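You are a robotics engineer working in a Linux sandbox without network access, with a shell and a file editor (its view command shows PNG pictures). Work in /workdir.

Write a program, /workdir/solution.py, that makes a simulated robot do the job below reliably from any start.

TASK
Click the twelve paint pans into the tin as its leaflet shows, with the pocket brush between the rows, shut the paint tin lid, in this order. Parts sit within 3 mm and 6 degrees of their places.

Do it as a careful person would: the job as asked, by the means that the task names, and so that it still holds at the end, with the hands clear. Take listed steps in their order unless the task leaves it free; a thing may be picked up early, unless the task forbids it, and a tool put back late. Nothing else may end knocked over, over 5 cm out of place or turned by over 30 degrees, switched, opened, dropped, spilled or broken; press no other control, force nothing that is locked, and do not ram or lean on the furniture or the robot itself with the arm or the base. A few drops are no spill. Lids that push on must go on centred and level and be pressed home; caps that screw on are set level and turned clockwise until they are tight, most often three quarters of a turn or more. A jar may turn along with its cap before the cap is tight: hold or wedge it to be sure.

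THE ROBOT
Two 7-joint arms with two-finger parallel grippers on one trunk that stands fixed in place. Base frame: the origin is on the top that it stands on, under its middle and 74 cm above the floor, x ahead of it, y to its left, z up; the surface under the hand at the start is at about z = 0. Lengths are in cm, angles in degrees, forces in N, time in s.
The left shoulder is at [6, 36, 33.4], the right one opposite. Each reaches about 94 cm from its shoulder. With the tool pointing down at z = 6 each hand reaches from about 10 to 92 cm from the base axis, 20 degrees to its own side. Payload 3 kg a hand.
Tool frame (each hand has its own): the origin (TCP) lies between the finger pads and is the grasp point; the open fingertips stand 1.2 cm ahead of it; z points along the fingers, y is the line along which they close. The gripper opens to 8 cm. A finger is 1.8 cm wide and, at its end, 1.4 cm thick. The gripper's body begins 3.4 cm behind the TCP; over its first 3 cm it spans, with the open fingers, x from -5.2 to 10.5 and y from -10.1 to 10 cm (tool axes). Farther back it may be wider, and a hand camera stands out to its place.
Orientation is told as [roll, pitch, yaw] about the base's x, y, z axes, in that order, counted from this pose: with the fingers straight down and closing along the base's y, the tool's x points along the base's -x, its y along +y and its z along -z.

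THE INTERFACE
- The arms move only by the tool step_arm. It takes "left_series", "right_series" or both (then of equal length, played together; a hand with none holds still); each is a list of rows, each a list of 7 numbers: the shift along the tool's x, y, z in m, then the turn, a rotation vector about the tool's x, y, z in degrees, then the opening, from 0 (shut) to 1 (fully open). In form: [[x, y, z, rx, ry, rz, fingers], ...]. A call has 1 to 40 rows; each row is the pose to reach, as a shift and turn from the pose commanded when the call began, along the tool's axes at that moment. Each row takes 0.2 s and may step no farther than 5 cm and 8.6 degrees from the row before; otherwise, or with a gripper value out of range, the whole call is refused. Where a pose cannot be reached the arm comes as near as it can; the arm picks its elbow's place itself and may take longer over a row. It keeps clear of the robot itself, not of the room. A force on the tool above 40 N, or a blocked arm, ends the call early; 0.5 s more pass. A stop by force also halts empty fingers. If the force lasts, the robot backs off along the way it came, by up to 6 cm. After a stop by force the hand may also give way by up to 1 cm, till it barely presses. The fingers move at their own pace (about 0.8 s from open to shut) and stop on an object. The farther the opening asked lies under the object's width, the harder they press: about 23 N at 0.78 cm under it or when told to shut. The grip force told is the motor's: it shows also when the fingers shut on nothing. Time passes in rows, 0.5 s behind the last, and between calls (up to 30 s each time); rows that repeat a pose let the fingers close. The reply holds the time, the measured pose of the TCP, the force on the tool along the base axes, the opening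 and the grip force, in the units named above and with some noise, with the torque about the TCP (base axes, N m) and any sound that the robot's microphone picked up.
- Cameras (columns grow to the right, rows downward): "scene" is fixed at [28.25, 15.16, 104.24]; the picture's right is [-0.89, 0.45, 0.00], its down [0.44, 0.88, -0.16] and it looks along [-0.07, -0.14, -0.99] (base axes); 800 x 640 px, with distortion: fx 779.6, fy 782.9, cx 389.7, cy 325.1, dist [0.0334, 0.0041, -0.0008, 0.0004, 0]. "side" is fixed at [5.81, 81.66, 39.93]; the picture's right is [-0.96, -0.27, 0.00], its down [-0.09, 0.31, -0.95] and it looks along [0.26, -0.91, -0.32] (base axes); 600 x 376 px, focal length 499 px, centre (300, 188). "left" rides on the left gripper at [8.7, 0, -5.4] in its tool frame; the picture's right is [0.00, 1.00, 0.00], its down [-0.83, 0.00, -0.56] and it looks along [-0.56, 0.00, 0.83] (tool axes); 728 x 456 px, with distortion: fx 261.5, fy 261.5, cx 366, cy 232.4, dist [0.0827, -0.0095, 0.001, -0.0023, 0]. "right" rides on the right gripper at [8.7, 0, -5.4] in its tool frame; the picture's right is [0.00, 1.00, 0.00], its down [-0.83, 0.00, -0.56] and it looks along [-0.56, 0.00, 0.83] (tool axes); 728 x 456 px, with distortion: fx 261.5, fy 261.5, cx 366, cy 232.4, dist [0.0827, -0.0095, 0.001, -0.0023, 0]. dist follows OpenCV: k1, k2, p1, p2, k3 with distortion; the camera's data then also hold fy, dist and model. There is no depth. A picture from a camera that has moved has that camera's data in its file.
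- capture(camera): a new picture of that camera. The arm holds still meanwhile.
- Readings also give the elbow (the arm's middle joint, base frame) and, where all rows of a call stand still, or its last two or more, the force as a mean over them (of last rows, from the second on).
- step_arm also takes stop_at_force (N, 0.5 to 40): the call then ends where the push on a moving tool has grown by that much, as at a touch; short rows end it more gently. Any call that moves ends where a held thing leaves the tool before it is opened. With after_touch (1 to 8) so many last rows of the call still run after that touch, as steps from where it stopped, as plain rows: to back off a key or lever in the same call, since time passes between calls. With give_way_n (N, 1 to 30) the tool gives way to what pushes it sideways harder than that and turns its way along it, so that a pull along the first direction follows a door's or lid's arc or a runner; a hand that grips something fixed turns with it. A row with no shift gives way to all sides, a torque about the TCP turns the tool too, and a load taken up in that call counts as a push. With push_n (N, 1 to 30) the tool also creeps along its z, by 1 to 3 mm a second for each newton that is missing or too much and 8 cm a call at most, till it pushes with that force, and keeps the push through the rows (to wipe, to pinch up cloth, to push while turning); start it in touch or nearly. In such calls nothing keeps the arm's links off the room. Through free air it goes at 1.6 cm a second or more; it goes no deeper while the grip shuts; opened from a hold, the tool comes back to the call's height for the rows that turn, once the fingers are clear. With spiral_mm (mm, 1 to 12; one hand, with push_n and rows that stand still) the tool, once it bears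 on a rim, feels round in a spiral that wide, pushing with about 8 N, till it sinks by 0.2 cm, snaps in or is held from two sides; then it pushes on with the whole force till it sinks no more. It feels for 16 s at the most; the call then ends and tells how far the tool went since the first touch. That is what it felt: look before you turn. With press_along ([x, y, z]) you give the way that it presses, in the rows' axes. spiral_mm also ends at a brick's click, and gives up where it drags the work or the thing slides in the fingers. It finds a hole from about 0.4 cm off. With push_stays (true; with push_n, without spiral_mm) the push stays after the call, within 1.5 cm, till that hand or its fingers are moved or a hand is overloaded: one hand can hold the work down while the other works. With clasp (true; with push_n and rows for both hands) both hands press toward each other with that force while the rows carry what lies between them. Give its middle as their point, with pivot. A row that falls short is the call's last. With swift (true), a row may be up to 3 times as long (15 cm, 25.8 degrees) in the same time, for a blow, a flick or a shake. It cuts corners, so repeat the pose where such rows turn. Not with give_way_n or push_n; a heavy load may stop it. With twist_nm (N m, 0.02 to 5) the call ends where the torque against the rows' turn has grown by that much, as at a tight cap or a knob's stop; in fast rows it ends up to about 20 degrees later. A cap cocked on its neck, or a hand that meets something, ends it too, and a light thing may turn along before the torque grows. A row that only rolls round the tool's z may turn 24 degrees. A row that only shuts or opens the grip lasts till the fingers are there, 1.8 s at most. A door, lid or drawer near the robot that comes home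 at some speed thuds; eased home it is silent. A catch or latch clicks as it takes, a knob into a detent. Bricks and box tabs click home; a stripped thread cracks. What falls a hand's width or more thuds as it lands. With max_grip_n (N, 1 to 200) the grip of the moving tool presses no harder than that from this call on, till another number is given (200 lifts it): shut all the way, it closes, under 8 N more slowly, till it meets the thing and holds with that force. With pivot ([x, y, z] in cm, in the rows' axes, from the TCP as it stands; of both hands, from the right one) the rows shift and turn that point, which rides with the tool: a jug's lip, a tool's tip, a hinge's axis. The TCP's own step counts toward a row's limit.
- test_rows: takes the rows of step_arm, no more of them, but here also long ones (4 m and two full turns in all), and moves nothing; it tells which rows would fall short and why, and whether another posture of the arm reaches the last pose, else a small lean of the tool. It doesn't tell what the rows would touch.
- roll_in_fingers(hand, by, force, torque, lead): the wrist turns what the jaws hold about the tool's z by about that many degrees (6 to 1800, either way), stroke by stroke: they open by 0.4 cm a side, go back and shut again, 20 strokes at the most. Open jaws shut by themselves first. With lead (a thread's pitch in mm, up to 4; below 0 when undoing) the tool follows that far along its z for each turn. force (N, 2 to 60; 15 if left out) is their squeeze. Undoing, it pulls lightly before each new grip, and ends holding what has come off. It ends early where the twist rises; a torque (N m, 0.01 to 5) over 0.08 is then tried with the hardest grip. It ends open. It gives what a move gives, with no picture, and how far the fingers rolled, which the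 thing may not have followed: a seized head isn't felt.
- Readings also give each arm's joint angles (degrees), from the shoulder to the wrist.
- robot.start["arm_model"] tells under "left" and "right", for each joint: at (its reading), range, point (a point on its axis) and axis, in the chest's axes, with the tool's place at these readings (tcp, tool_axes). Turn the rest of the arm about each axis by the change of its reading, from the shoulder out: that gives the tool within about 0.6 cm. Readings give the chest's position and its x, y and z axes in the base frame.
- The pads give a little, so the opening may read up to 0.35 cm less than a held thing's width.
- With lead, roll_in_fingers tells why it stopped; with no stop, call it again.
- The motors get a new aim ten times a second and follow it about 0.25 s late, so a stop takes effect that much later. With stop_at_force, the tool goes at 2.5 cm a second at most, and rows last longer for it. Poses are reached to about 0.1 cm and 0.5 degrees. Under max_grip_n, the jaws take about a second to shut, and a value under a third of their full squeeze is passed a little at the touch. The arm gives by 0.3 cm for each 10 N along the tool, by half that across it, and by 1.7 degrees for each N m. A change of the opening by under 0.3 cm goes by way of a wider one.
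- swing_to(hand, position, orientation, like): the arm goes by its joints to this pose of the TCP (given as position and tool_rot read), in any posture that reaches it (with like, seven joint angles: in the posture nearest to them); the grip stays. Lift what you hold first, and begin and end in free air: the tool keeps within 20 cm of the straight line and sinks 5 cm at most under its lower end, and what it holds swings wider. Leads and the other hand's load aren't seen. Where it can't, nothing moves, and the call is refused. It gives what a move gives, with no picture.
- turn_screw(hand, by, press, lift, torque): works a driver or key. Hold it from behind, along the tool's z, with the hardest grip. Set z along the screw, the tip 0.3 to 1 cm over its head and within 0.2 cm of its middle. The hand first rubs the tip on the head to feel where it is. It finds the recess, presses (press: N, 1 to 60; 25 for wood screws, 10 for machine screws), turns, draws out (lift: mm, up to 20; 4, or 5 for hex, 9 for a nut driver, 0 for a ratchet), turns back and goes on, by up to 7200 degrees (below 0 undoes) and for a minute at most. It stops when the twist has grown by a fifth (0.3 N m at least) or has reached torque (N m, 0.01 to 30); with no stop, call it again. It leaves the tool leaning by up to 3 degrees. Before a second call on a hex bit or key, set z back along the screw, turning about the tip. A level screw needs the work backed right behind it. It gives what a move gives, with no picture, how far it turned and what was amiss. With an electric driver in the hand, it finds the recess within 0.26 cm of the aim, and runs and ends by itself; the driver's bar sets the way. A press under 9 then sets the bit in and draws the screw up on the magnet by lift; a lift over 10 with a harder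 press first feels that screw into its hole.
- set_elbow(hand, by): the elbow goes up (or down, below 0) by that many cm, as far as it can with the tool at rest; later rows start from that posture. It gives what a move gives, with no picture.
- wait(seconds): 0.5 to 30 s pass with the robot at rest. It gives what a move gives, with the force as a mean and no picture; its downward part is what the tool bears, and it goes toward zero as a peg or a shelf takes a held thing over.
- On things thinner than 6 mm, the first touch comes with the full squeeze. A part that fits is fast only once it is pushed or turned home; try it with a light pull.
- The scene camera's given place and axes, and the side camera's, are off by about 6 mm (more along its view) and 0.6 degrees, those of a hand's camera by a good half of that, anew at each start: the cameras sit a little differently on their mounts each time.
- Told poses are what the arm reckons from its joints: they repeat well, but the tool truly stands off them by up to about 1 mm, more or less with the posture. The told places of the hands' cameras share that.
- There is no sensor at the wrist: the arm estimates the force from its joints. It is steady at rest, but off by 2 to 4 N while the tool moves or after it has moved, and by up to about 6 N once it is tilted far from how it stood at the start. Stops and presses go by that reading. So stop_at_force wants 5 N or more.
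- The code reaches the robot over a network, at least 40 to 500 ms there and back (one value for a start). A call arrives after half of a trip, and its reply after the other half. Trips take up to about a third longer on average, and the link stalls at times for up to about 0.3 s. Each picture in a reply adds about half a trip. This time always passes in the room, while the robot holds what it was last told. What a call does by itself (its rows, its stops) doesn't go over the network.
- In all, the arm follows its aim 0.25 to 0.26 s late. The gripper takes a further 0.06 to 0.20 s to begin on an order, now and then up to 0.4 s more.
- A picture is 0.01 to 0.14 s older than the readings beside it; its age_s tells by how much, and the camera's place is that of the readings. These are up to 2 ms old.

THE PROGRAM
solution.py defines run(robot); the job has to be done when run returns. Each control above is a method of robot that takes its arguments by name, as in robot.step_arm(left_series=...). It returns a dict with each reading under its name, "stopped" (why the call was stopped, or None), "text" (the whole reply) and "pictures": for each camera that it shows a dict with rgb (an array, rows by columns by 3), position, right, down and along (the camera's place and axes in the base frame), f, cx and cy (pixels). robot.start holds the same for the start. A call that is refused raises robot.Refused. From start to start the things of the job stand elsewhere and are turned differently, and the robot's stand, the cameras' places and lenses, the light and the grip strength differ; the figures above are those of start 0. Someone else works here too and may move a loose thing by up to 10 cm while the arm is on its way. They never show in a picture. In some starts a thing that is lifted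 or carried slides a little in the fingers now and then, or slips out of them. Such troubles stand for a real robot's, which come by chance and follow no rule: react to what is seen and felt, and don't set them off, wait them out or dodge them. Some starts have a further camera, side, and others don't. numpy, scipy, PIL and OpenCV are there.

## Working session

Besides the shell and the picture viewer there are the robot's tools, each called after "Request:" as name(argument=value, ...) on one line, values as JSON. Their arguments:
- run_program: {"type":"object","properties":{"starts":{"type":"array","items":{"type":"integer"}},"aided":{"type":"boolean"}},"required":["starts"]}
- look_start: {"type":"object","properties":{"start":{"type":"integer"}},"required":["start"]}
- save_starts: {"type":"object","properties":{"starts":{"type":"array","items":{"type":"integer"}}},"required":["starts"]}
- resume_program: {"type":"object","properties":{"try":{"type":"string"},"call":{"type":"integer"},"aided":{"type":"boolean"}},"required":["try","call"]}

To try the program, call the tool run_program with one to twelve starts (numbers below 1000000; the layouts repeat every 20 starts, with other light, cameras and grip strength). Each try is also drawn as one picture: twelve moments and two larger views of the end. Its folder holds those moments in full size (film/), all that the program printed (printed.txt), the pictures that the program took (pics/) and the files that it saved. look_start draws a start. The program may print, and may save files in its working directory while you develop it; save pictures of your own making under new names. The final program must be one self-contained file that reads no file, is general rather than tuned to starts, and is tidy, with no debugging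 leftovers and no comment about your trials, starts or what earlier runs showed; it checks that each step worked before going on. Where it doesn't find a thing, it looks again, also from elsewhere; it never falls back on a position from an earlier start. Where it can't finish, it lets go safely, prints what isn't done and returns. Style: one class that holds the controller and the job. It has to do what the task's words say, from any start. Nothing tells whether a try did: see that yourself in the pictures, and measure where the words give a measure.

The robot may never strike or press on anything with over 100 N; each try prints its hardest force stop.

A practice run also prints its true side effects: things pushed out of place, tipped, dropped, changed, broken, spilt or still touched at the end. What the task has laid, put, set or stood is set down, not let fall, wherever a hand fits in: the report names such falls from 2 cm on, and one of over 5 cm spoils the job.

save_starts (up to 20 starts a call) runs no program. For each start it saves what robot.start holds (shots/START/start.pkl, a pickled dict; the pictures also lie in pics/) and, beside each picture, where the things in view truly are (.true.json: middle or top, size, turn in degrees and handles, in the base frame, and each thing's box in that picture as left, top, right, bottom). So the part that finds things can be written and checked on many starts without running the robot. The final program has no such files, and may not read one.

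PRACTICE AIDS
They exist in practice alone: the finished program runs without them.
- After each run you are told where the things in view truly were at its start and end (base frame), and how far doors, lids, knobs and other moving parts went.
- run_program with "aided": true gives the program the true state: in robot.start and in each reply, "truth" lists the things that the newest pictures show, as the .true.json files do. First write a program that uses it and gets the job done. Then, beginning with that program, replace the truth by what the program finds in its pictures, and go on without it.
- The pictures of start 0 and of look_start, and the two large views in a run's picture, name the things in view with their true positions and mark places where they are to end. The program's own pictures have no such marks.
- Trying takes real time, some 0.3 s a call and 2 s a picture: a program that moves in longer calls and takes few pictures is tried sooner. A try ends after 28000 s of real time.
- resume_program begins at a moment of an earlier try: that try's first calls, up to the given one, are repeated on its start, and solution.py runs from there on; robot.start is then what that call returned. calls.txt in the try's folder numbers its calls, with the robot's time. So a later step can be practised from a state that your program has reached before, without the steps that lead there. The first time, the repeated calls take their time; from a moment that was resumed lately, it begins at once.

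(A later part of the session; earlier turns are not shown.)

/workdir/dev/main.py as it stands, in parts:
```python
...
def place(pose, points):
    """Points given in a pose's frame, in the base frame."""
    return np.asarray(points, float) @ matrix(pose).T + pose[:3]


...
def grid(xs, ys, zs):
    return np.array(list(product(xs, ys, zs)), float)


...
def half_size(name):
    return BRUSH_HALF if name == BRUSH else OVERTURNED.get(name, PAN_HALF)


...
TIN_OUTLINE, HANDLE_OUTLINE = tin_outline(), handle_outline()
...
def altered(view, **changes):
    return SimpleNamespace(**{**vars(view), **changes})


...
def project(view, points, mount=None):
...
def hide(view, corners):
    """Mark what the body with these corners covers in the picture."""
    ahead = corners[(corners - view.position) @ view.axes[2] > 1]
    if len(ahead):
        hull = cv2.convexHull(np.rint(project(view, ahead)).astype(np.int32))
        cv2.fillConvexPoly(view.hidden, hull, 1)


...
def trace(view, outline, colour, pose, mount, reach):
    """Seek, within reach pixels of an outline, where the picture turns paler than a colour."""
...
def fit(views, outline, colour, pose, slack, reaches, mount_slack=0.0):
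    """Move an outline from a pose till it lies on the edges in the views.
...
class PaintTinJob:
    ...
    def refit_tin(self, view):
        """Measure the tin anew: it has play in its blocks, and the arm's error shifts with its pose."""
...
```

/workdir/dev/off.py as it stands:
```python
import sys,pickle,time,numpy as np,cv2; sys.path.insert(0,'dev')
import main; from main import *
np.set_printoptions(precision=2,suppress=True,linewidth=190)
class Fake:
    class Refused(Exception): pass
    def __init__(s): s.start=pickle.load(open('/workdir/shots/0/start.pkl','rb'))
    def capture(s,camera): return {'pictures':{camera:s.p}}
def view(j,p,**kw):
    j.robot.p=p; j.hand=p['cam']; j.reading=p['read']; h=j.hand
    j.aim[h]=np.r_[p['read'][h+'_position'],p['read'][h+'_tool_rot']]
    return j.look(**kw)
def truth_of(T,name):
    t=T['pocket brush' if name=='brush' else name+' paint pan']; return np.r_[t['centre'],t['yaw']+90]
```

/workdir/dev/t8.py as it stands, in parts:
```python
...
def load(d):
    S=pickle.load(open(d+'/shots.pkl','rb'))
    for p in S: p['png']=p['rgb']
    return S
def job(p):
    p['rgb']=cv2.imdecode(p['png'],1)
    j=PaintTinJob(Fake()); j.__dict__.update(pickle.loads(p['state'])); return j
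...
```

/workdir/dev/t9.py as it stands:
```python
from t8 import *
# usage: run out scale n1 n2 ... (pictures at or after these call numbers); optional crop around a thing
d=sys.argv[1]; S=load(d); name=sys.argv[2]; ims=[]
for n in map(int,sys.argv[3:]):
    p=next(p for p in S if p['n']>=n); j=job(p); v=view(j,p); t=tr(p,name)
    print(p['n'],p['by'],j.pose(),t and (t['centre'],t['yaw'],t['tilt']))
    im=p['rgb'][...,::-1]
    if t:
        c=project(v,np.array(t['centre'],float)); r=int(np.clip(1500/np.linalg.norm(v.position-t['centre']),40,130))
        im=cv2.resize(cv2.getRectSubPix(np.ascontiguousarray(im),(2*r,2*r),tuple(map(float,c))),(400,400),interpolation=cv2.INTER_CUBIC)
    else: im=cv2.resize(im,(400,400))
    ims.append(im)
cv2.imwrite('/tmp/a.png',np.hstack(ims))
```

```bash
cd /workdir/dev && sed -n 15,36p ../runs/037_start62/printed.txt; python t9.py ../runs/037_start62 orange 360 369 380 402; sed -n 355,382p ../runs/037_start62/calls.txt; cat log.py
```

```text
#304 drag pan upside down [33.11  0.45  1.69] [31.58  3.07  6.16  0.   -0.1  -0.2 ]
  #304-310 search yellow true [  2.9   5.7   1.8  90.  180. ] seen False ('upside down', 2.8, 5.7, 1.9)
#311 plan pan upside down left shift cost 6.7 [33.  2.  3.  0.  0. -0.] -> [ 33.  15.   3.   0.   0. -30.] ways 2 z 5.0
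#313 home_in failed pan upside down [33.18  2.23  1.88 -1.18 -1.4  -0.02] None [('yell', [33.3, 2.2, 1.8], 90.0, 180)]
  #313-328 search yellow true [  2.9   5.7   1.8  90.  180. ] seen False ('upside down', 2.8, 5.7, 1.7)
#329 plan pan upside down left shift cost 10.8 [ 33.   2.   3.   0. -15.   1.] -> [ 33.  15.   3.   0. -15. -30.] ways 2 z 5.4
 #342 l [32.54, 15.04, 9.72] left hand out of reach, approached as far as the arm can: row 1 (row 1: joint 4 at its end (1 is at the shoulder); short by 0.8 cm and 0.0 degrees)
 #343 l [32.52, 15.02, 9.72] left hand out of reach, approached as far as the arm can: row 1 (row 1: joint 4 at its end (1 is at the shoulder); short by 3.3 cm and 6.0 degrees)
  #340-350 search yellow true [  3.1  18.    1.4  60.  180. ] seen False ('upside down', 3.1, 17.9, 1.3)
#368 put orange r -- seen-exp [ 0.05 -0.02 -0.03] ag 0.89 ('true-exp', array([ 0.01, -0.05,  0.06]), 'yaw -0 tilt 0')
  #368-371 search yellow true [  3.3  17.9   1.4  60.  180. ] seen False ('upside down', 3.2, 18.0, 1.2)
  #368-371 search orange true [  2.8   3.3   1.9 -90.    5. ] seen [ 2.9  3.3  1.8  0.   0.  -0.7] ('upside down', 3.2, 18.0, 1.2)
#379 nudge orange 1 -- [ 33.1  -0.1   1.9 -90.    7. ]
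  #379-382 search yellow true [  3.3  17.9   1.4  60.  180. ] seen False ('upside down', 3.2, 18.0, 1.2)
  #379-382 search orange true [  2.8   3.3   1.9 -90.    7. ] seen [ 2.9  3.3  1.8  0.   0.  -0.8] ('upside down', 3.2, 18.0, 1.2)
#390 nudge orange 2 -- [ 33.   -0.1   1.9 -89.    7. ]
  #390-393 search yellow true [  3.3  17.9   1.4  60.  180. ] seen False ('upside down', 3.2, 18.0, 1.2)
  #390-393 search orange true [  2.7   3.3   1.9 -89.    7. ] seen [ 2.8  3.3  1.8  0.   0.  -0.1] ('upside down', 3.2, 18.0, 1.2)
#401 nudge orange 3 -- [ 33.   -0.1   1.9 -90.    7. ]
  #401-404 search yellow true [  3.3  17.9   1.4  60.  180. ] seen False ('upside down', 3.2, 18.0, 1.2)
  #401-404 search orange true [  2.7   3.3   1.9 -90.    7. ] seen [ 2.7  3.3  1.8  0.   0.  -0.8] ('upside down', 3.2, 18.0, 1.2)
#404 no plan ['orange']
360 ['put_in'] [33.05 -0.15  4.45  0.   -0.1   0.1 ] ([33.1, -0.2, 3.7], -90.0, 0)
371 ['search'] [39.09 -4.04 13.98  0.1  19.9   0.6 ] ([33.1, -0.1, 1.9], -90.0, 5)
382 ['search'] [38.97 -4.15 14.02  0.   20.1   0.3 ] ([33.1, -0.1, 1.9], -90.0, 7)
404 ['search'] [39.02 -4.12 13.95  0.5  20.    0.7 ] ([33.0, -0.1, 1.9], -90.0, 7)
355 416.3 s capture
356 417.3 s step_arm
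357 418.8 s step_arm
358 420.0 s step_arm
359 422.5 s step_arm
360 422.6 s capture
361 423.4 s step_arm
362 424.5 s step_arm
363 425.3 s step_arm
364 426.4 s step_arm
365 427.2 s step_arm
366 428.5 s step_arm
367 430.9 s step_arm
368 431.6 s step_arm
369 431.6 s test_rows
370 433.8 s step_arm
371 433.9 s capture
372 434.3 s test_rows
373 437.1 s step_arm
374 439.4 s step_arm
375 440.8 s step_arm
376 444.7 s step_arm
377 446.1 s step_arm
378 446.9 s step_arm
379 447.6 s step_arm
380 447.7 s test_rows
381 449.6 s step_arm
382 449.7 s capture


# ---------------------------------------------------------------- development logging
import pickle, time, traceback
np.set_printoptions(precision=2, suppress=True, linewidth=200)
J = PaintTinJob
def _wrap(name, after):
    old = getattr(J, name)
    def new(self, *a, **k):
        r = old(self, *a, **k)
        try: after(self, r, *a, **k)
        except Exception: traceback.print_exc()
        return r
    setattr(J, name, new)
class _Spy:
    def __init__(s, robot): s.r = robot; s.n = 0; s.truth = {}; s.shots = []; s.job = None
    def __getattr__(s, k):
        v = getattr(s.r, k)
        if k in ('start', 'Refused'): return v
        def call(**kw):
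            r = v(**kw); s.n += 1
            for t in r.get('truth') or []: s.truth[t['name']] = t
            if VERBOSE and k == 'step_arm': print(' #%d' % s.n, s.job.hand[0], r[s.job.hand + '_position'], r[s.job.hand + '_force'], r[s.job.hand + '_grip_width'], bool(r['stopped']))
            if k == 'capture':
                j = s.job; p = dict(r['pictures'][kw['camera']]); p['cam'] = kw['camera']; p['n'] = s.n
                p['read'] = {a: b for a, b in j.reading.items() if a not in ('pictures', 'arm_model')}; p['truth'] = r.get('truth')
                p['state'] = pickle.dumps({a: b for a, b in vars(j).items() if a not in ('robot', 'reading')})
                p['by'] = [f.name for f in traceback.extract_stack() if f.name in ('find_tin', 'calibrate', 'read_leaflet', 'search', 'home_in', 'put_in', 'inspect', 'nudge', 'shut_lid')][-1:]
                if p['by'] == ['put_in']: s.held_truth = {t['name']: t for t in r.get('truth') or []}
                if KEEP: s.shots.append(p)
            elif k == 'test_rows':
                if 'every row' not in r['text'] and VERBOSE: print(' #%d no reach' % s.n, s.job.hand, r['text'][:110].replace('\n', '|'))
            elif k == 'step_arm':
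                extra = [l for l in r['text'].split('\n') if not l.startswith(('stopped in row', 'left_', 'right_', 't:', 'chest', 'left joints', 'right joints', 'stops so', 'head pan', 'heard: snap'))]
                if r['stopped'] and 'as much as was asked' not in r['text']: extra.append(r['stopped'])
                if extra: print(' #%d' % s.n, s.job.hand[0], r[s.job.hand + '_position'], '|'.join(extra)[:150])
            return r
        return call
_seen = [None, None]; _fit0 = fit
def fit(views, outline, colour, pose, *a, **k):
    r = _fit0(views, outline, colour, pose, *a, **k)
    if traceback.extract_stack(limit=2)[0].name == 'put_in': _seen[:] = r, pose
    return r
def _true(j, name):
    if name in OVERTURNED: return [(n[:4], t['centre'], t['yaw'], t['tilt']) for n, t in j.robot.truth.items() if 'pan' in n and t['tilt'] > 10]
    t = j.robot.truth.get('pocket brush' if name == BRUSH else name + ' paint pan')
    return t and np.r_[t['centre'], t['yaw'], t['tilt']]
def _cal(j, r): VERBOSE and print('#%d cal' % j.robot.n, j.hand, 'level %.2f' % j.level[j.hand], j.mount[j.hand], j.tin[[0, 1, 5]])
def _choose(j, p, pending):
    if p is None: return pending and print("#%d no plan" % j.robot.n, pending)
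    if VERBOSE or p.cost > 8 or p.way[0][2] > 8 or p.name in OVERTURNED: print('#%d plan' % j.robot.n, p.name, p.hand, 'final' if p.final else 'shift', 'cost %.1f' % p.cost, p.grip.round(0), '->', p.drop.round(0), 'ways', len(p.way), 'z %.1f' % p.way[0][2])
def _home(j, ok, p):
    t = _true(j, p.name)
    if not ok: print('#%d home_in failed' % j.robot.n, p.name, p.thing, j.things.get(p.name), t)
def _take(j, ok, p):
    if not ok: print('#%d take failed' % j.robot.n, p.name, j.pose(), j.width())
def _carry(j, ok, p):
    if not ok: print('#%d carry failed' % j.robot.n, p.name, j.pose(), j.width())
def _put(j, r, p):
    seen, exp = _seen
    t = j.robot.held_truth.get('pocket brush' if p.name == BRUSH else p.name + ' paint pan')
    t = t and np.r_[t['centre'], t['yaw'], t['tilt']]
    odd = p.name != BRUSH and (p.name not in j.done or np.abs((seen.pose - exp)[:2]).max() > 0.12 or (t is not None and (abs(t[2] - exp[2]) > 0.12 or t[4] > 2)))
    if odd or VERBOSE: print('#%d put' % j.robot.n, p.name, p.hand[0], 'OK' if p.name in j.done else '--', 'seen-exp', (seen.pose - exp)[[0, 1, 5]], 'ag %.2f' % seen.agreeing, '' if t is None else ('true-exp', t[:3] - exp[:3], 'yaw %.0f tilt %.0f' % (wrapped(t[3] - exp[5], 90), t[4])))
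def _nudge(j, r, name): print('#%d nudge' % j.robot.n, name, j.nudges.get(name), 'OK' if name in j.done else '--', _true(j, name))
def _insp(j, ok): ok or print('#%d inspect' % j.robot.n, ok, [n for n in j.slots if n not in j.done])
def _drag(j, r, name): print('#%d drag' % j.robot.n, name, j.last_at, j.pose())
_wrap('drag', _drag)
def _lid(j, r): print('brush', _true(j, BRUSH))
_wrap('shut_lid', _lid)
for _n, _f in (('calibrate', _cal), ('choose', _choose), ('home_in', _home), ('take', _take), ('carry', _carry), ('put_in', _put), ('nudge', _nudge), ('inspect', _insp)): _wrap(_n, _f)
VERBOSE = False
KEEP = True
def run(robot):
    spy = _Spy(robot); job = spy.job = J(spy)
    try: job.run()
    finally:
        print('calls', spy.n, 't', job.reading['t'])
        if KEEP:
            for p in spy.shots: p['rgb'] = cv2.imencode('.png', p['rgb'])[1]
            pickle.dump(spy.shots, open('shots.pkl', 'wb'))
```

View /tmp/a.png

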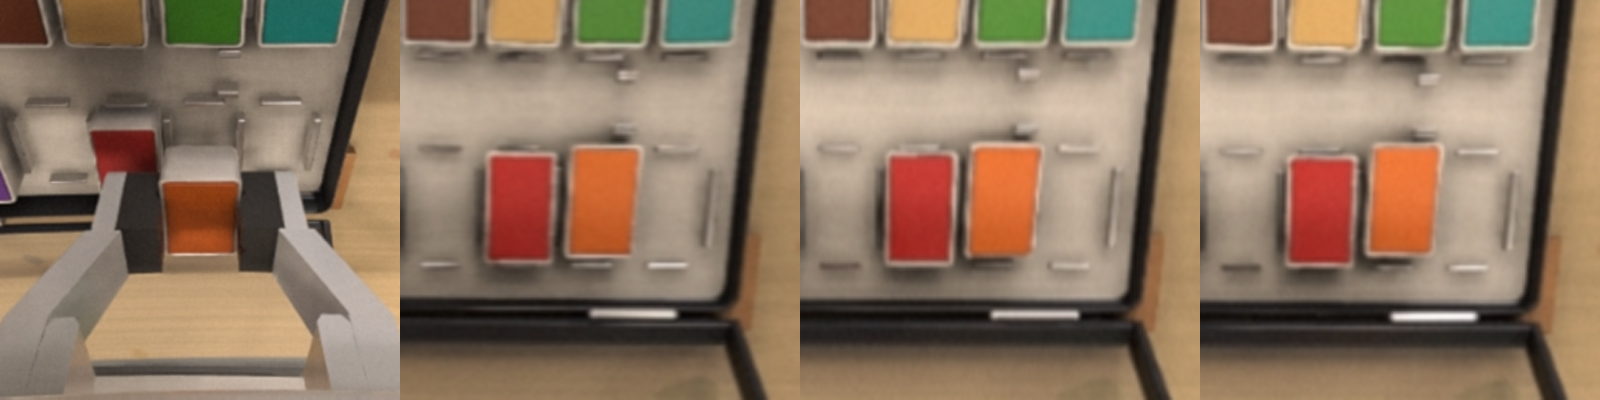

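```bash
cd /workdir/dev && cat t8.py && cat > t20.py <<'E'
from t8 import *
S=load('../runs/037_start62')
np.set_printoptions(precision=2,suppress=True,linewidth=200)
for p in S:
    if p['n']<230 or p['n']>440: continue
    j=job(p); T={t['name']:t for t in p['truth'] or []}
    tin=[t for n,t in T.items() if 'tin' in n and 'lid' not in n]
    s=''
    if p['by']==['put_in'] or p['n'] in (371,382,404):
        v=view(j,p); 
        old=j.tin.copy(); ok=j.refit_tin(v); s=f'refit {ok} {j.tin[[0,1,5]]}'; j.tin=old
    print(p['n'],p['by'],j.hand,j.tin[[0,1,5]],[(t['name'],t.get('centre'),t.get('yaw')) for t in tin][:1],T.get('red paint pan',{}).get('centre'),s)
E
python t20.py
```

```text
from off import *
import sys
def load(d):
    S=pickle.load(open(d+'/shots.pkl','rb'))
    for p in S: p['png']=p['rgb']
    return S
def job(p):
    p['rgb']=cv2.imdecode(p['png'],1)
    j=PaintTinJob(Fake()); j.__dict__.update(pickle.loads(p['state'])); return j
def tr(p,name):
    for t in p['truth'] or []:
        if t['name']==('pocket brush' if name=='brush' else name+' paint pan'): return t
if __name__=='__main__':
  for d in sys.argv[1:]:
    S=load(d); print(d)
    for i,p in enumerate(S):
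        if p['by']!=['put_in']: continue
        j=job(p); v=view(j,p,mask_fingers=False); h=j.held; name=h.name
        tool=j.pose(); exp=np.r_[place(tool,h.seat),0,0,tool[5]+h.turn]
        # same thing's true-minus-estimate at pick
        q=S[i-1]; jq=job(q); vq=view(jq,q); q0=S[i-2]; j0=job(q0); v0=view(j0,q0)
        jq.scan(vq); m=jq.measure(name,[v0,vq],jq.things[name],jq.colours[name])
        o=outline_of(name); c=jq.colours[name]
        ags=[fit([v0,vq],o,c,np.r_[m.pose[:2],BOARD_Z+half_size(name)[2]+dz,0,0,m.pose[5]],[.6,.6,.01,0,0,10],(7,3,2)).agreeing for dz in (0,-.3,-.6)]
        l=fit([v0,vq],o,c,jq.things[name],[.6,.6,.6,0 if name=='brush' else 5,5,10],(6,3,2))
        t=tr(p,name)
        seen=fit([v],o,j.colours[name],exp,[0.4,0.4,0.01,0,0,1],(9,4,2))
        print('%6s %s'%(name,j.hand[0]),'flat',np.array(ags),'loose %.2f z %.2f'%(l.agreeing,l.pose[2]),'| seat',h.seat[[0,2]],'true-exp',np.array(t['centre'])-exp[:3] if t else None,t and t['tilt'],'seen',(seen.pose-exp)[:2],'%.2f'%seen.agreeing)
237 ['search'] left [30.36 -3.46 -0.05] [('paint tin drawing board', [35.0, -3.5, 0.7], -90.0)] [33.3, -2.3, 1.8] 
240 ['search'] left [30.36 -3.46 -0.05] [('paint tin', [30.5, -3.4, 1.4], -90.0)] [33.3, -2.3, 1.8] 
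245 ['home_in'] left [30.36 -3.46 -0.05] [('paint tin', [30.5, -3.4, 1.4], -90.0)] [33.3, -2.3, 1.8] 
247 ['home_in'] left [30.36 -3.46 -0.05] [('paint tin', [30.5, -3.4, 1.4], -90.0)] [33.3, -2.3, 1.8] 
255 ['search'] left [30.36 -3.46 -0.05] [('paint tin drawing board', [35.0, -3.5, 0.7], -90.0)] [33.3, -2.3, 1.8] 
258 ['search'] left [30.36 -3.46 -0.05] [('paint tin', [30.5, -3.4, 1.4], -90.0)] [33.3, -2.3, 1.8] 
261 ['search'] left [30.36 -3.46 -0.05] [('paint tin drawing board', [35.0, -3.5, 0.7], -90.0)] [33.3, -2.3, 1.8] 
264 ['search'] left [30.36 -3.46 -0.05] [('paint tin leaflet', [62.5, -1.1, 13.3], -93.0)] [33.3, -2.3, 1.8] 
267 ['search'] left [30.36 -3.46 -0.05] [('paint tin drawing board', [35.0, -3.5, 0.7], -90.0)] [33.3, -2.3, 1.8] 
270 ['search'] left [30.36 -3.46 -0.05] [('paint tin drawing board', [35.0, -3.5, 0.7], -90.0)] [33.3, -2.3, 1.8] 
273 ['search'] left [30.36 -3.46 -0.05] [('paint tin leaflet', [62.5, -1.1, 13.3], -93.0)] [33.3, -2.3, 1.8] 
276 ['search'] left [30.36 -3.46 -0.05] [('paint tin', [30.5, -3.4, 1.4], -90.0)] [33.3, -2.3, 1.8] 
280 ['home_in'] left [30.36 -3.46 -0.05] [('paint tin', [30.5, -3.4, 1.4], -90.0)] [33.3, -2.3, 1.8] 
284 ['search'] left [30.36 -3.46 -0.05] [('paint tin drawing board', [35.0, -3.5, 0.7], -90.0)] [33.3, -2.3, 1.8] 
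287 ['search'] left [30.36 -3.46 -0.05] [('paint tin', [30.5, -3.4, 1.4], -90.0)] [33.3, -2.3, 1.8] 
290 ['search'] left [30.36 -3.46 -0.05] [('paint tin drawing board', [35.0, -3.5, 0.7], -90.0)] [33.3, -2.3, 1.8] 
293 ['search'] left [30.36 -3.46 -0.05] [('paint tin leaflet', [62.5, -1.1, 13.3], -93.0)] [33.3, -2.3, 1.8] 
296 ['search'] left [30.36 -3.46 -0.05] [('paint tin drawing board', [35.0, -3.5, 0.7], -90.0)] [33.3, -2.3, 1.8] 
299 ['search'] left [30.36 -3.46 -0.05] [('paint tin drawing board', [35.0, -3.5, 0.7], -90.0)] [33.3, -2.3, 1.8] 
307 ['search'] left [30.36 -3.46 -0.05] [('paint tin drawing board', [35.0, -3.5, 0.7], -90.0)] [33.3, -2.3, 1.8] 
310 ['search'] left [30.36 -3.46 -0.05] [('paint tin drawing board', [35.0, -3.5, 0.7], -90.0)] [33.3, -2.3, 1.8] 
313 ['home_in'] left [30.36 -3.46 -0.05] [('paint tin', [30.5, -3.4, 1.4], -90.0)] [33.3, -2.3, 1.8] 
316 ['search'] left [30.36 -3.46 -0.05] [('paint tin drawing board', [35.0, -3.5, 0.7], -90.0)] [33.3, -2.3, 1.8] 
319 ['search'] left [30.36 -3.46 -0.05] [('paint tin drawing board', [35.0, -3.5, 0.7], -90.0)] [33.3, -2.3, 1.8] 
322 ['search'] left [30.36 -3.46 -0.05] [('paint tin leaflet', [62.5, -1.1, 13.3], -93.0)] [33.3, -2.3, 1.8] 
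325 ['search'] left [30.36 -3.46 -0.05] [('paint tin', [30.5, -3.4, 1.4], -90.0)] [33.3, -2.3, 1.8] 
328 ['search'] left [30.36 -3.46 -0.05] [('paint tin', [30.5, -3.4, 1.4], -90.0)] [33.3, -2.3, 1.8] 
331 ['home_in'] left [30.36 -3.46 -0.05] [('paint tin', [30.5, -3.4, 1.4], -90.0)] [33.3, -2.3, 1.8] 
333 ['home_in'] left [30.36 -3.46 -0.05] [('paint tin', [30.5, -3.4, 1.4], -90.0)] [33.3, -2.3, 1.8] 
350 ['search'] right [30.36 -3.46 -0.05] [('paint tin drawing board', [35.0, -3.5, 0.7], -90.0)] [33.3, -2.3, 1.8] 
353 ['home_in'] right [30.36 -3.46 -0.05] [('paint tin', [30.5, -3.4, 1.4], -90.0)] [33.3, -2.3, 1.8] 
355 ['home_in'] right [30.36 -3.46 -0.05] [('paint tin', [30.5, -3.4, 1.4], -90.0)] [33.3, -2.3, 1.8] 
360 ['put_in'] right [30.36 -3.46 -0.05] [('paint tin', [30.5, -3.4, 1.4], -90.0)] [33.3, -2.3, 1.8] refit True [30.27 -3.43  0.14]
371 ['search'] right [30.27 -3.43  0.14] [('paint tin drawing board', [35.0, -3.5, 0.7], -90.0)] [33.3, -2.3, 1.8] refit True [30.56 -3.49  0.04]
382 ['search'] right [30.27 -3.43  0.14] [('paint tin drawing board', [35.0, -3.5, 0.7], -90.0)] [33.3, -2.3, 1.8] refit True [30.57 -3.45  0.03]
393 ['search'] right [30.27 -3.43  0.14] [('paint tin drawing board', [35.0, -3.5, 0.7], -90.0)] [33.3, -2.3, 1.8] 
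404 ['search'] right [30.27 -3.43  0.14] [('paint tin drawing board', [35.0, -3.5, 0.7], -90.0)] [33.3, -2.3, 1.8] refit True [30.56 -3.47  0.03]
412 ['search'] right [30.27 -3.43  0.14] [('paint tin drawing board', [35.0, -3.5, 0.7], -90.0)] [33.3, -2.3, 1.8] 
420 ['search'] right [30.27 -3.43  0.14] [('paint tin drawing board', [35.0, -3.5, 0.7], -90.0)] [33.3, -2.3, 1.8] 
428 ['search'] right [30.27 -3.43  0.14] [('paint tin drawing board', [35.0, -3.5, 0.7], -90.0)] [33.3, -2.3, 1.8] 
436 ['search'] right [30.27 -3.43  0.14] [('paint tin drawing board', [35.0, -3.5, 0.7], -90.0)] [33.3, -2.3, 1.8] 
439 ['home_in'] right [30.27 -3.43  0.14] [('paint tin', [30.5, -3.4, 1.4], -90.0)] [33.3, -2.3, 1.8] 
```

```bash
cd /workdir/dev && cat > t21.py <<'E'
from t8 import *
np.set_printoptions(precision=2,suppress=True,linewidth=220)
for d in sys.argv[1:]:
    S=load(d); out=[]
    for i,p in enumerate(S[:-1]):
        if p['by']!=['put_in']: continue
        j=job(p); T={t['name']:t for t in p['truth'] or []}
        if 'paint tin' not in T: continue
        j2=job(S[i+1]); t=np.array(T['paint tin']['centre'])
        out.append('%s%s(%+.2f,%+.2f)'%(j.hand[0],'L' if j.slots[j.held.name][0]>0 else 'f',*(j2.tin-np.r_[t,0,0,0])[:2]))
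    print(d[-11:],' '.join(out))
E
python t21.py ../runs/036_* ../runs/037_*; cat off.py; cat > t22.py <<'E'
from t8 import *
S=load(sys.argv[1]); p=next(p for p in S if p['n']>=int(sys.argv[2])); j=job(p); v=view(j,p)
im=cv2.resize(p['rgb'][...,::-1].copy(),None,fx=2,fy=2,interpolation=cv2.INTER_CUBIC)
print(j.mount, j.level)
j.refit_tin(v); print(j.tin)
pts,found,normal,seen=trace(v,TIN_OUTLINE,0,j.tin,v.mount,2)
for q in project(v,place(j.tin,pts)): cv2.circle(im,tuple(np.rint(q*2+.5).astype(int)),1,(0,0,255),-1)
for q in found: cv2.circle(im,tuple(np.rint(q*2+.5).astype(int)),1,(0,255,0),-1)
cv2.imwrite('/tmp/a.png',im)
E
python t22.py ../runs/037_start62 360
```

```text
036_start43 lL(-0.07,-0.08) lf(-0.05,-0.07) lf(-0.06,-0.06) lf(-0.04,-0.08) rf(-0.03,-0.04) rL(-0.03,+0.01) rL(-0.02,-0.01) rL(-0.01,-0.03) lf(-0.06,-0.04) lL(-0.05,-0.05) lL(-0.04,-0.06) rf(-0.04,-0.06) lf(-0.03,-0.05)
036_start45 lL(+0.02,-0.10) lf(+0.01,-0.08) lf(+0.01,-0.11) lf(+0.05,-0.09) lL(+0.01,-0.09) rf(+0.00,-0.07) rL(+0.00,-0.09) rL(+0.02,-0.05) rL(-0.00,-0.06) rf(-0.00,-0.06) lL(+0.02,-0.10) lf(+0.08,-0.08) lf(+0.05,-0.08)
036_start49 lf(+0.06,+0.06) lf(+0.09,+0.03) lf(+0.07,+0.04) lL(+0.07,+0.03) lL(+0.10,+0.03) rf(+0.01,-0.01) rf(-0.02,-0.00) rL(-0.03,-0.01) rL(-0.02,-0.02) rL(-0.01,-0.01) rf(+0.03,+0.01) lL(+0.09,+0.01) lf(+0.09,+0.03)
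036_start53 lL(+0.03,+0.09) lf(+0.07,+0.08) lf(+0.04,+0.08) lf(+0.07,+0.11) lf(+0.05,+0.06) rf(+0.03,+0.02) rL(+0.04,-0.02) rL(+0.04,+0.00) rL(+0.03,+0.00) rf(+0.06,+0.02) lL(+0.06,+0.08) lL(+0.05,+0.05) lf(+0.07,+0.06)
036_start56 rL(+0.11,+0.04) rf(+0.13,+0.04) rL(+0.10,-0.01) rL(+0.11,+0.04) rf(+0.12,+0.03) lL(+0.07,+0.08) lf(-0.10,+0.06) lL(-0.08,+0.06) lf(-0.09,+0.09) lf(-0.04,+0.09) lf(-0.05,+0.11) lL(-0.10,+0.08) lf(-0.07,+0.08)
036_start58 lf(-0.06,+0.12) lf(-0.01,+0.07) lL(-0.02,+0.07) rf(+0.04,-0.09) rL(-0.01,-0.06) rf(+0.00,-0.08) rL(-0.01,-0.07) rL(-0.01,-0.03) lL(-0.05,+0.09) lf(-0.03,+0.12) lL(-0.05,+0.11) rf(+0.03,-0.03) rf(-0.03,-0.04)
037_start62 lf(-0.13,+0.06) lL(-0.18,+0.04) lL(-0.17,+0.06) lf(-0.10,+0.04) lf(-0.13,+0.04) lf(-0.12,+0.04) lL(-0.14,+0.04) rL(-0.23,-0.03) rL(-0.25,-0.03) rf(+0.04,+0.01) lf(-0.07,+0.18) lL(-0.13,+0.05)
037_start64 lf(+0.08,+0.10) lf(+0.10,+0.11) lf(+0.10,+0.10) lf(+0.10,+0.08) lf(+0.07,+0.11) lL(+0.07,+0.10) rL(+0.00,+0.05) rf(+0.00,+0.03) rL(+0.01,+0.04) lL(+0.03,+0.11) lL(+0.06,+0.10) lL(+0.07,+0.09) rf(+0.03,-0.01)
037_start67 lf(+0.05,-0.05) lL(+0.05,-0.03) lf(+0.07,-0.05) lf(+0.07,-0.03) lL(+0.06,-0.07) lf(+0.07,-0.04) lL(+0.05,-0.06) rL(+0.04,-0.04) rf(+0.07,-0.03) rL(+0.02,-0.02) lL(+0.05,-0.05) lf(+0.10,-0.07) lf(+0.12,-0.08)
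037_start69 lf(+0.04,-0.00) lf(+0.06,-0.03) lf(+0.03,-0.00) lL(+0.01,-0.02) lL(+0.05,-0.07) rf(+0.07,-0.03) rL(+0.04,+0.01) rL(+0.04,+0.01) rL(+0.02,-0.01) rf(+0.14,+0.05) lL(+0.01,-0.04) rf(+0.01,-0.04) lf(+0.06,-0.05)
import sys,pickle,time,numpy as np,cv2; sys.path.insert(0,'dev')
import main; from main import *
np.set_printoptions(precision=2,suppress=True,linewidth=190)
class Fake:
    class Refused(Exception): pass
    def __init__(s): s.start=pickle.load(open('/workdir/shots/0/start.pkl','rb'))
    def capture(s,camera): return {'pictures':{camera:s.p}}
def view(j,p,**kw):
    j.robot.p=p; j.hand=p['cam']; j.reading=p['read']; h=j.hand
    j.aim[h]=np.r_[p['read'][h+'_position'],p['read'][h+'_tool_rot']]
    return j.look(**kw)
def truth_of(T,name):
    t=T['pocket brush' if name=='brush' else name+' paint pan']; return np.r_[t['centre'],t['yaw']+90]
{'left': array([ 0.01,  0.09,  0.04, -0.2 ,  0.21,  0.11]), 'right': array([ 0.08,  0.01, -0.59,  0.25,  0.58,  0.17])} {'left': np.float64(0.08000000000000052), 'right': np.float64(0.020000000000000462)}
[30.27 -3.43  0.    0.    0.    0.14]
```

View /tmp/a.png

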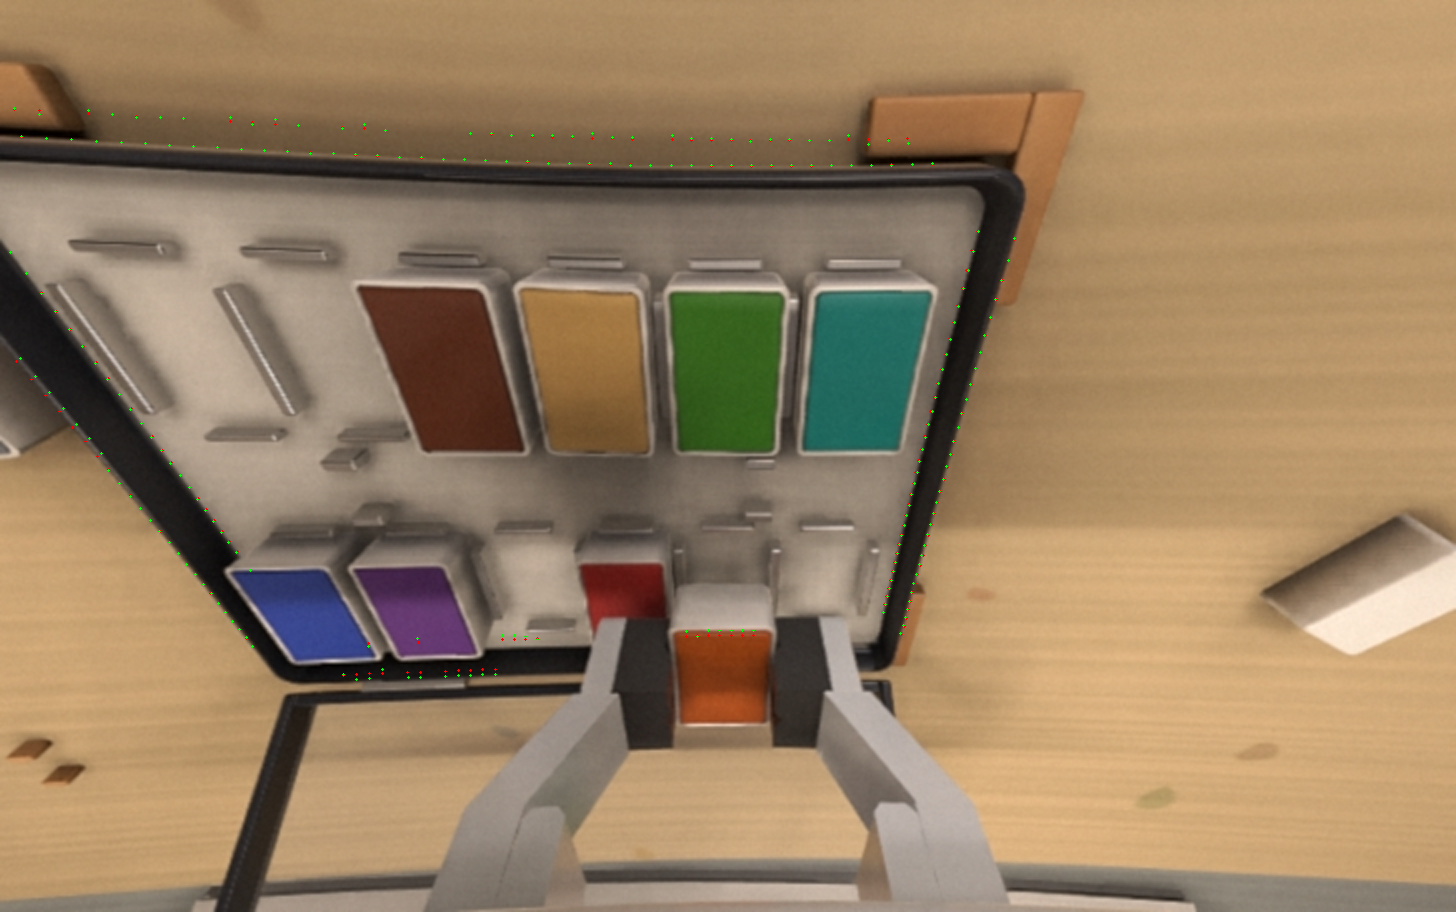

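```bash
cd /workdir/dev && cat > t23.py <<'E'
from t8 import *
np.set_printoptions(precision=2,suppress=True,linewidth=220)
scheds=[(7,4,2),(14,7,4,2),(20,10,5,2),(24,12,6,3,2)]
res={s:[] for s in scheds}; ags=[]
for d in sys.argv[1:]:
    S=load(d)
    for i,p in enumerate(S[:-1]):
        if p['by']!=['put_in']: continue
        j=job(p); v=view(j,p); tool=j.pose(); h=j.held
        j.things[h.name]=np.r_[place(tool,h.seat),0,0,tool[5]+h.turn]
        cov=altered(v,hidden=v.hidden.copy())
        for name,pose in j.things.items(): hide(cov,place(pose,grid(*((-x,x) for x in half_size(name)+0.15))))
        R={s:[fit([cov],TIN_OUTLINE,0,j.tin+[dx,dy,0,0,0,0],[0.3,0.3,0.05,0,0,1],s) for dx,dy in ((0,0),(.25,0),(-.25,0),(0,.25),(0,-.25))] for s in scheds}
        best=max((r for s in scheds for r in R[s]),key=lambda r:r.agreeing); ags.append(best.agreeing)
        for s in scheds: res[s]+=[(np.linalg.norm((r.pose-best.pose)[:2]),r.agreeing,k) for k,r in enumerate(R[s])]
print('best agreeing',np.percentile(ags,[0,5,25,50,100]))
for s in scheds:
    a=np.array(res[s]); bad=a[:,0]>0.05
    print(s,len(a),'bad',bad.sum(),'by k',[int((bad&(a[:,2]==k)).sum()) for k in range(5)],'bad agreeing',np.percentile(a[bad,1],[0,50,90,100]) if bad.any() else '', 'good',np.percentile(a[~bad,1],[0,5,50]))
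E
time python t23.py ../runs/036_* ../runs/037_*
```

```text
best agreeing [0.65 0.73 0.82 0.88 0.99]
(7, 4, 2) 645 bad 196 by k [17, 78, 63, 18, 20] bad agreeing [0.4  0.68 0.83 0.93] good [0.53 0.66 0.82]
(14, 7, 4, 2) 645 bad 106 by k [19, 24, 23, 20, 20] bad agreeing [0.46 0.67 0.84 0.87] good [0.55 0.64 0.82]
(20, 10, 5, 2) 645 bad 118 by k [24, 26, 21, 24, 23] bad agreeing [0.42 0.67 0.84 0.86] good [0.53 0.64 0.82]
(24, 12, 6, 3, 2) 645 bad 106 by k [22, 23, 19, 21, 21] bad agreeing [0.43 0.72 0.83 0.86] good [0.61 0.69 0.87]
real	0m54.510s
user	0m54.222s
sys	0m0.216s
```

```bash
cd /workdir/dev && cat > t23.py <<'E'
from t8 import *
np.set_printoptions(precision=2,suppress=True,linewidth=220)
scheds=[(7,4,2),(14,7,4,2),(24,12,6,3,2),(24,12,6,3,2,2)]
for d in sys.argv[1:]:
    S=load(d)
    for i,p in enumerate(S[:-1]):
        if p['by']!=['put_in']: continue
        j=job(p); v=view(j,p); tool=j.pose(); h=j.held
        T={t['name']:t for t in p['truth'] or []}; t=np.r_[T['paint tin']['centre'][:2],0]
        j.things[h.name]=np.r_[place(tool,h.seat),0,0,tool[5]+h.turn]
        cov=altered(v,hidden=v.hidden.copy())
        for name,pose in j.things.items(): hide(cov,place(pose,grid(*((-x,x) for x in half_size(name)+0.15))))
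        R=[fit([cov],TIN_OUTLINE,0,j.tin,[0.3,0.3,0.05,0,0,1],s) for s in scheds]
        if np.ptp([r.pose[:2] for r in R],axis=0).max()>0.05:
            print(d[-7:],p['n'],j.hand[0],h.name,np.array(j.slots[h.name][:2]),'from',(j.tin[:3]-t)[:2],*['%s%.2f'%(r.pose[:3]-t,r.agreeing) for r in R])
E
time python t23.py ../runs/036_* ../runs/037_*
```

```text
start45 253 r black [-2.8  -5.55] from [-0.   -0.06] [ 0.06 -0.03  0.05]0.48 [ 0.09 -0.03  0.06]0.46 [ 0.1  -0.04  0.06]0.54 [ 0.13 -0.05  0.06]0.70
start53 272 l yellow [2.8  5.55] from [0.06 0.02] [0.06 0.08 0.04]0.97 [0.06 0.08 0.04]0.97 [ 0.07 -0.03  0.55]0.72 [0.07 0.01 0.35]0.71
start56 166 l blue [ 2.8  -5.55] from [0.12 0.03] [0.07 0.08 0.03]0.70 [-0.11  0.08  0.04]0.97 [-0.11  0.08  0.04]0.97 [-0.11  0.08  0.04]0.97
start62 360 r orange [2.8  3.33] from [-0.14 -0.06] [-0.23 -0.03  0.01]0.80 [ 0.11 -0.03  0.01]0.72 [ 0.11 -0.03  0.01]0.73 [ 0.11 -0.03  0.01]0.73
start62 446 r pink [ 2.8  -1.11] from [-0.23 -0.03] [-0.25 -0.03 -0.01]0.61 [ 0.05 -0.03 -0.01]0.75 [ 0.05 -0.03 -0.01]0.74 [ 0.05 -0.03 -0.01]0.74
start62 463 r black [-2.8  -5.55] from [-0.25 -0.03] [0.04 0.01 0.02]0.81 [0.11 0.02 0.02]0.61 [0.1  0.02 0.02]0.62 [0.07 0.01 0.02]0.70
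start62 568 l yellow [2.8  5.55] from [-0.07  0.18] [-0.13  0.05 -0.09]0.97 [-0.13  0.05 -0.09]0.97 [-0.14 -0.07  0.49]0.84 [-0.14 -0.07  0.49]0.84
start69 618 r teal [-2.8   5.55] from [ 0.01 -0.04] [ 0.04 -0.04  0.03]0.53 [ 0.04 -0.04  0.03]0.54 [ 0.03 -0.03  0.03]0.66 [-0.01 -0.02  0.03]0.83
real	0m12.128s
user	0m12.150s
sys	0m0.156s
```

```bash
cd /workdir/dev && cat > t22.py <<'E'
from t8 import *
ims=[]
for d,n in zip(sys.argv[1::2],sys.argv[2::2]):
    S=load(d); p=next(p for p in S if p['n']>=int(n)); j=job(p); v=view(j,p)
    tool=j.pose(); h=j.held
    j.things[h.name]=np.r_[place(tool,h.seat),0,0,tool[5]+h.turn]
    for name,pose in j.things.items(): hide(v,place(pose,grid(*((-x,x) for x in half_size(name)+0.15))))
    im=cv2.resize(p['rgb'][...,::-1].copy(),None,fx=2,fy=2,interpolation=cv2.INTER_CUBIC)
    r=fit([v],TIN_OUTLINE,0,j.tin,[0.3,0.3,0.05,0,0,1],(14,7,4,2)); print(j.mount[j.hand],r.pose,r.agreeing)
    pts,found,normal,seen=trace(v,TIN_OUTLINE,0,r.pose,v.mount,7)
    print(((project(v,place(r.pose,pts))-found)*normal).sum(1).round(1))
    for q in project(v,place(r.pose,pts)): cv2.circle(im,tuple(np.rint(q*2+.5).astype(int)),1,(0,0,255),-1)
    for q in found: cv2.circle(im,tuple(np.rint(q*2+.5).astype(int)),1,(0,255,0),-1)
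    ims.append(im[:760])
cv2.imwrite('/tmp/a.png',np.vstack(ims))
E
python t22.py ../runs/037_start62 360 ../runs/036_start45 253
```

```text
[ 0.08  0.01 -0.59  0.25  0.58  0.17] [30.61 -3.43  0.01  0.    0.   -0.09] 0.7246376811594203
[ 0.7  0.6  0.9  0.7  0.9  1.   0.8  1.1  1.   1.2  1.2  1.1  1.3  1.2  1.4  1.4  1.5  1.5  1.5  1.7  1.6  1.7  1.7  1.7  1.8  1.9  1.9  1.9  1.8  1.9  2.   2.   2.   2.1  2.2  2.   2.
  2.   2.1  2.1  2.3  2.5  2.5  2.5  0.2  0.2 -0.1 -0.1  0.2  0.5  0.2  0.6  0.2  0.7  0.3  0.5  0.5 -7.   0.2 -6.9  0.3 -6.8  0.4 -6.7  0.3 -6.5  0.3 -6.4  0.5  0.4  0.4  0.4  0.4  0.4
  0.6  0.4  0.4  0.4  0.6  0.4  0.7  0.4  0.5  0.4  0.6  0.3  0.7  0.5  0.6  0.6  0.7  0.6  0.6  0.7  0.7  0.6  0.7  0.7  0.7  3.1 -3.9  2.9  3.   2.7  2.7  2.9  2.4  2.7  2.5  2.4  2.5
  2.3  2.4  2.1  2.4  1.9  2.2  1.9  1.9  1.9  1.6  1.7  1.8  1.6  1.4  1.5  1.6  1.3  1.2  1.2  1.1  1.1  1.1  1.   1.   1.   6.3  6.3  6.3  6.3  5.9  5.7  5.8  0.  -0.1  0.3  0.5 -0.2
 -0.3 -0.1 -0.  -0.  -0.  -2.4  0.4  0.6  0.6  0.8  1.   0.7  0.6  0.7  0.4  0.6  0.5  0.5  0.7  0.4  2.5  0.6  2.4  0.4  2.5  0.5  2.4  0.5 -0.2  0.3 -0.1  0.6 -0.   0.4  0.   0.4  0.3
  0.5  0.3  0.4  0.2  0.5  0.5  0.3  0.3  0.4  0.4 -4.6  0.5  0.3  0.5  0.4  0.5  0.4  0.6  0.2  0.6  0.3  0.4  0.6]
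[ 0.21  0.25  0.7  -0.31  0.42  0.29] [25.59 -3.53  0.06  0.    0.    0.17] 0.4605263157894737
[ 3.4  3.1  3.2  3.1  3.   3.   2.8  2.6  5.5  5.4  5.5  5.4  2.5  2.6  2.7  2.6  2.6  2.6  2.6  2.5  2.4  2.6  2.6  2.6  2.8  2.8  2.7  2.6  2.6  2.6  2.5  2.5  2.4  2.5  2.4  2.4  2.3
  2.3  2.3  2.3  2.3  2.3  2.1  2.9  0.6 -0.4  0.5 -0.2  0.7  0.8  0.8  0.8  0.7  0.8  1.   0.8 -0.3 -0.3 -0.2 -0.3 -0.2  1.   1.1  1.   1.1  1.4  1.3  1.5  1.4  1.4  1.4  1.5  1.6  1.6
  1.6  1.7  1.8  1.8  2.   1.8  1.9  1.9  1.9  1.8  1.8  1.8  1.8  2.   2.   2.1  2.2  2.2  2.2  2.2  2.2  2.1  2.6  2.3  2.5  2.4  2.   2.7  2.4  1.8  1.8 -7.5 -7.5 -7.5 -1.4  0.7  0.6
  0.5 -0.3 -0.1  0.  -0.  -0.3 -4.5 -4.6  0.3  0.3  0.3  0.3  0.7  0.   0.7  0.3  0.8  0.4  0.9  0.9  0.9  1.   0.7  0.9  1.   0.8  0.9  0.8  0.9  0.9  0.9  0.9  0.9  0.9  0.9  1.   0.9
  0.9  0.9  0.8  0.8  1.   0.8  0.9]
```

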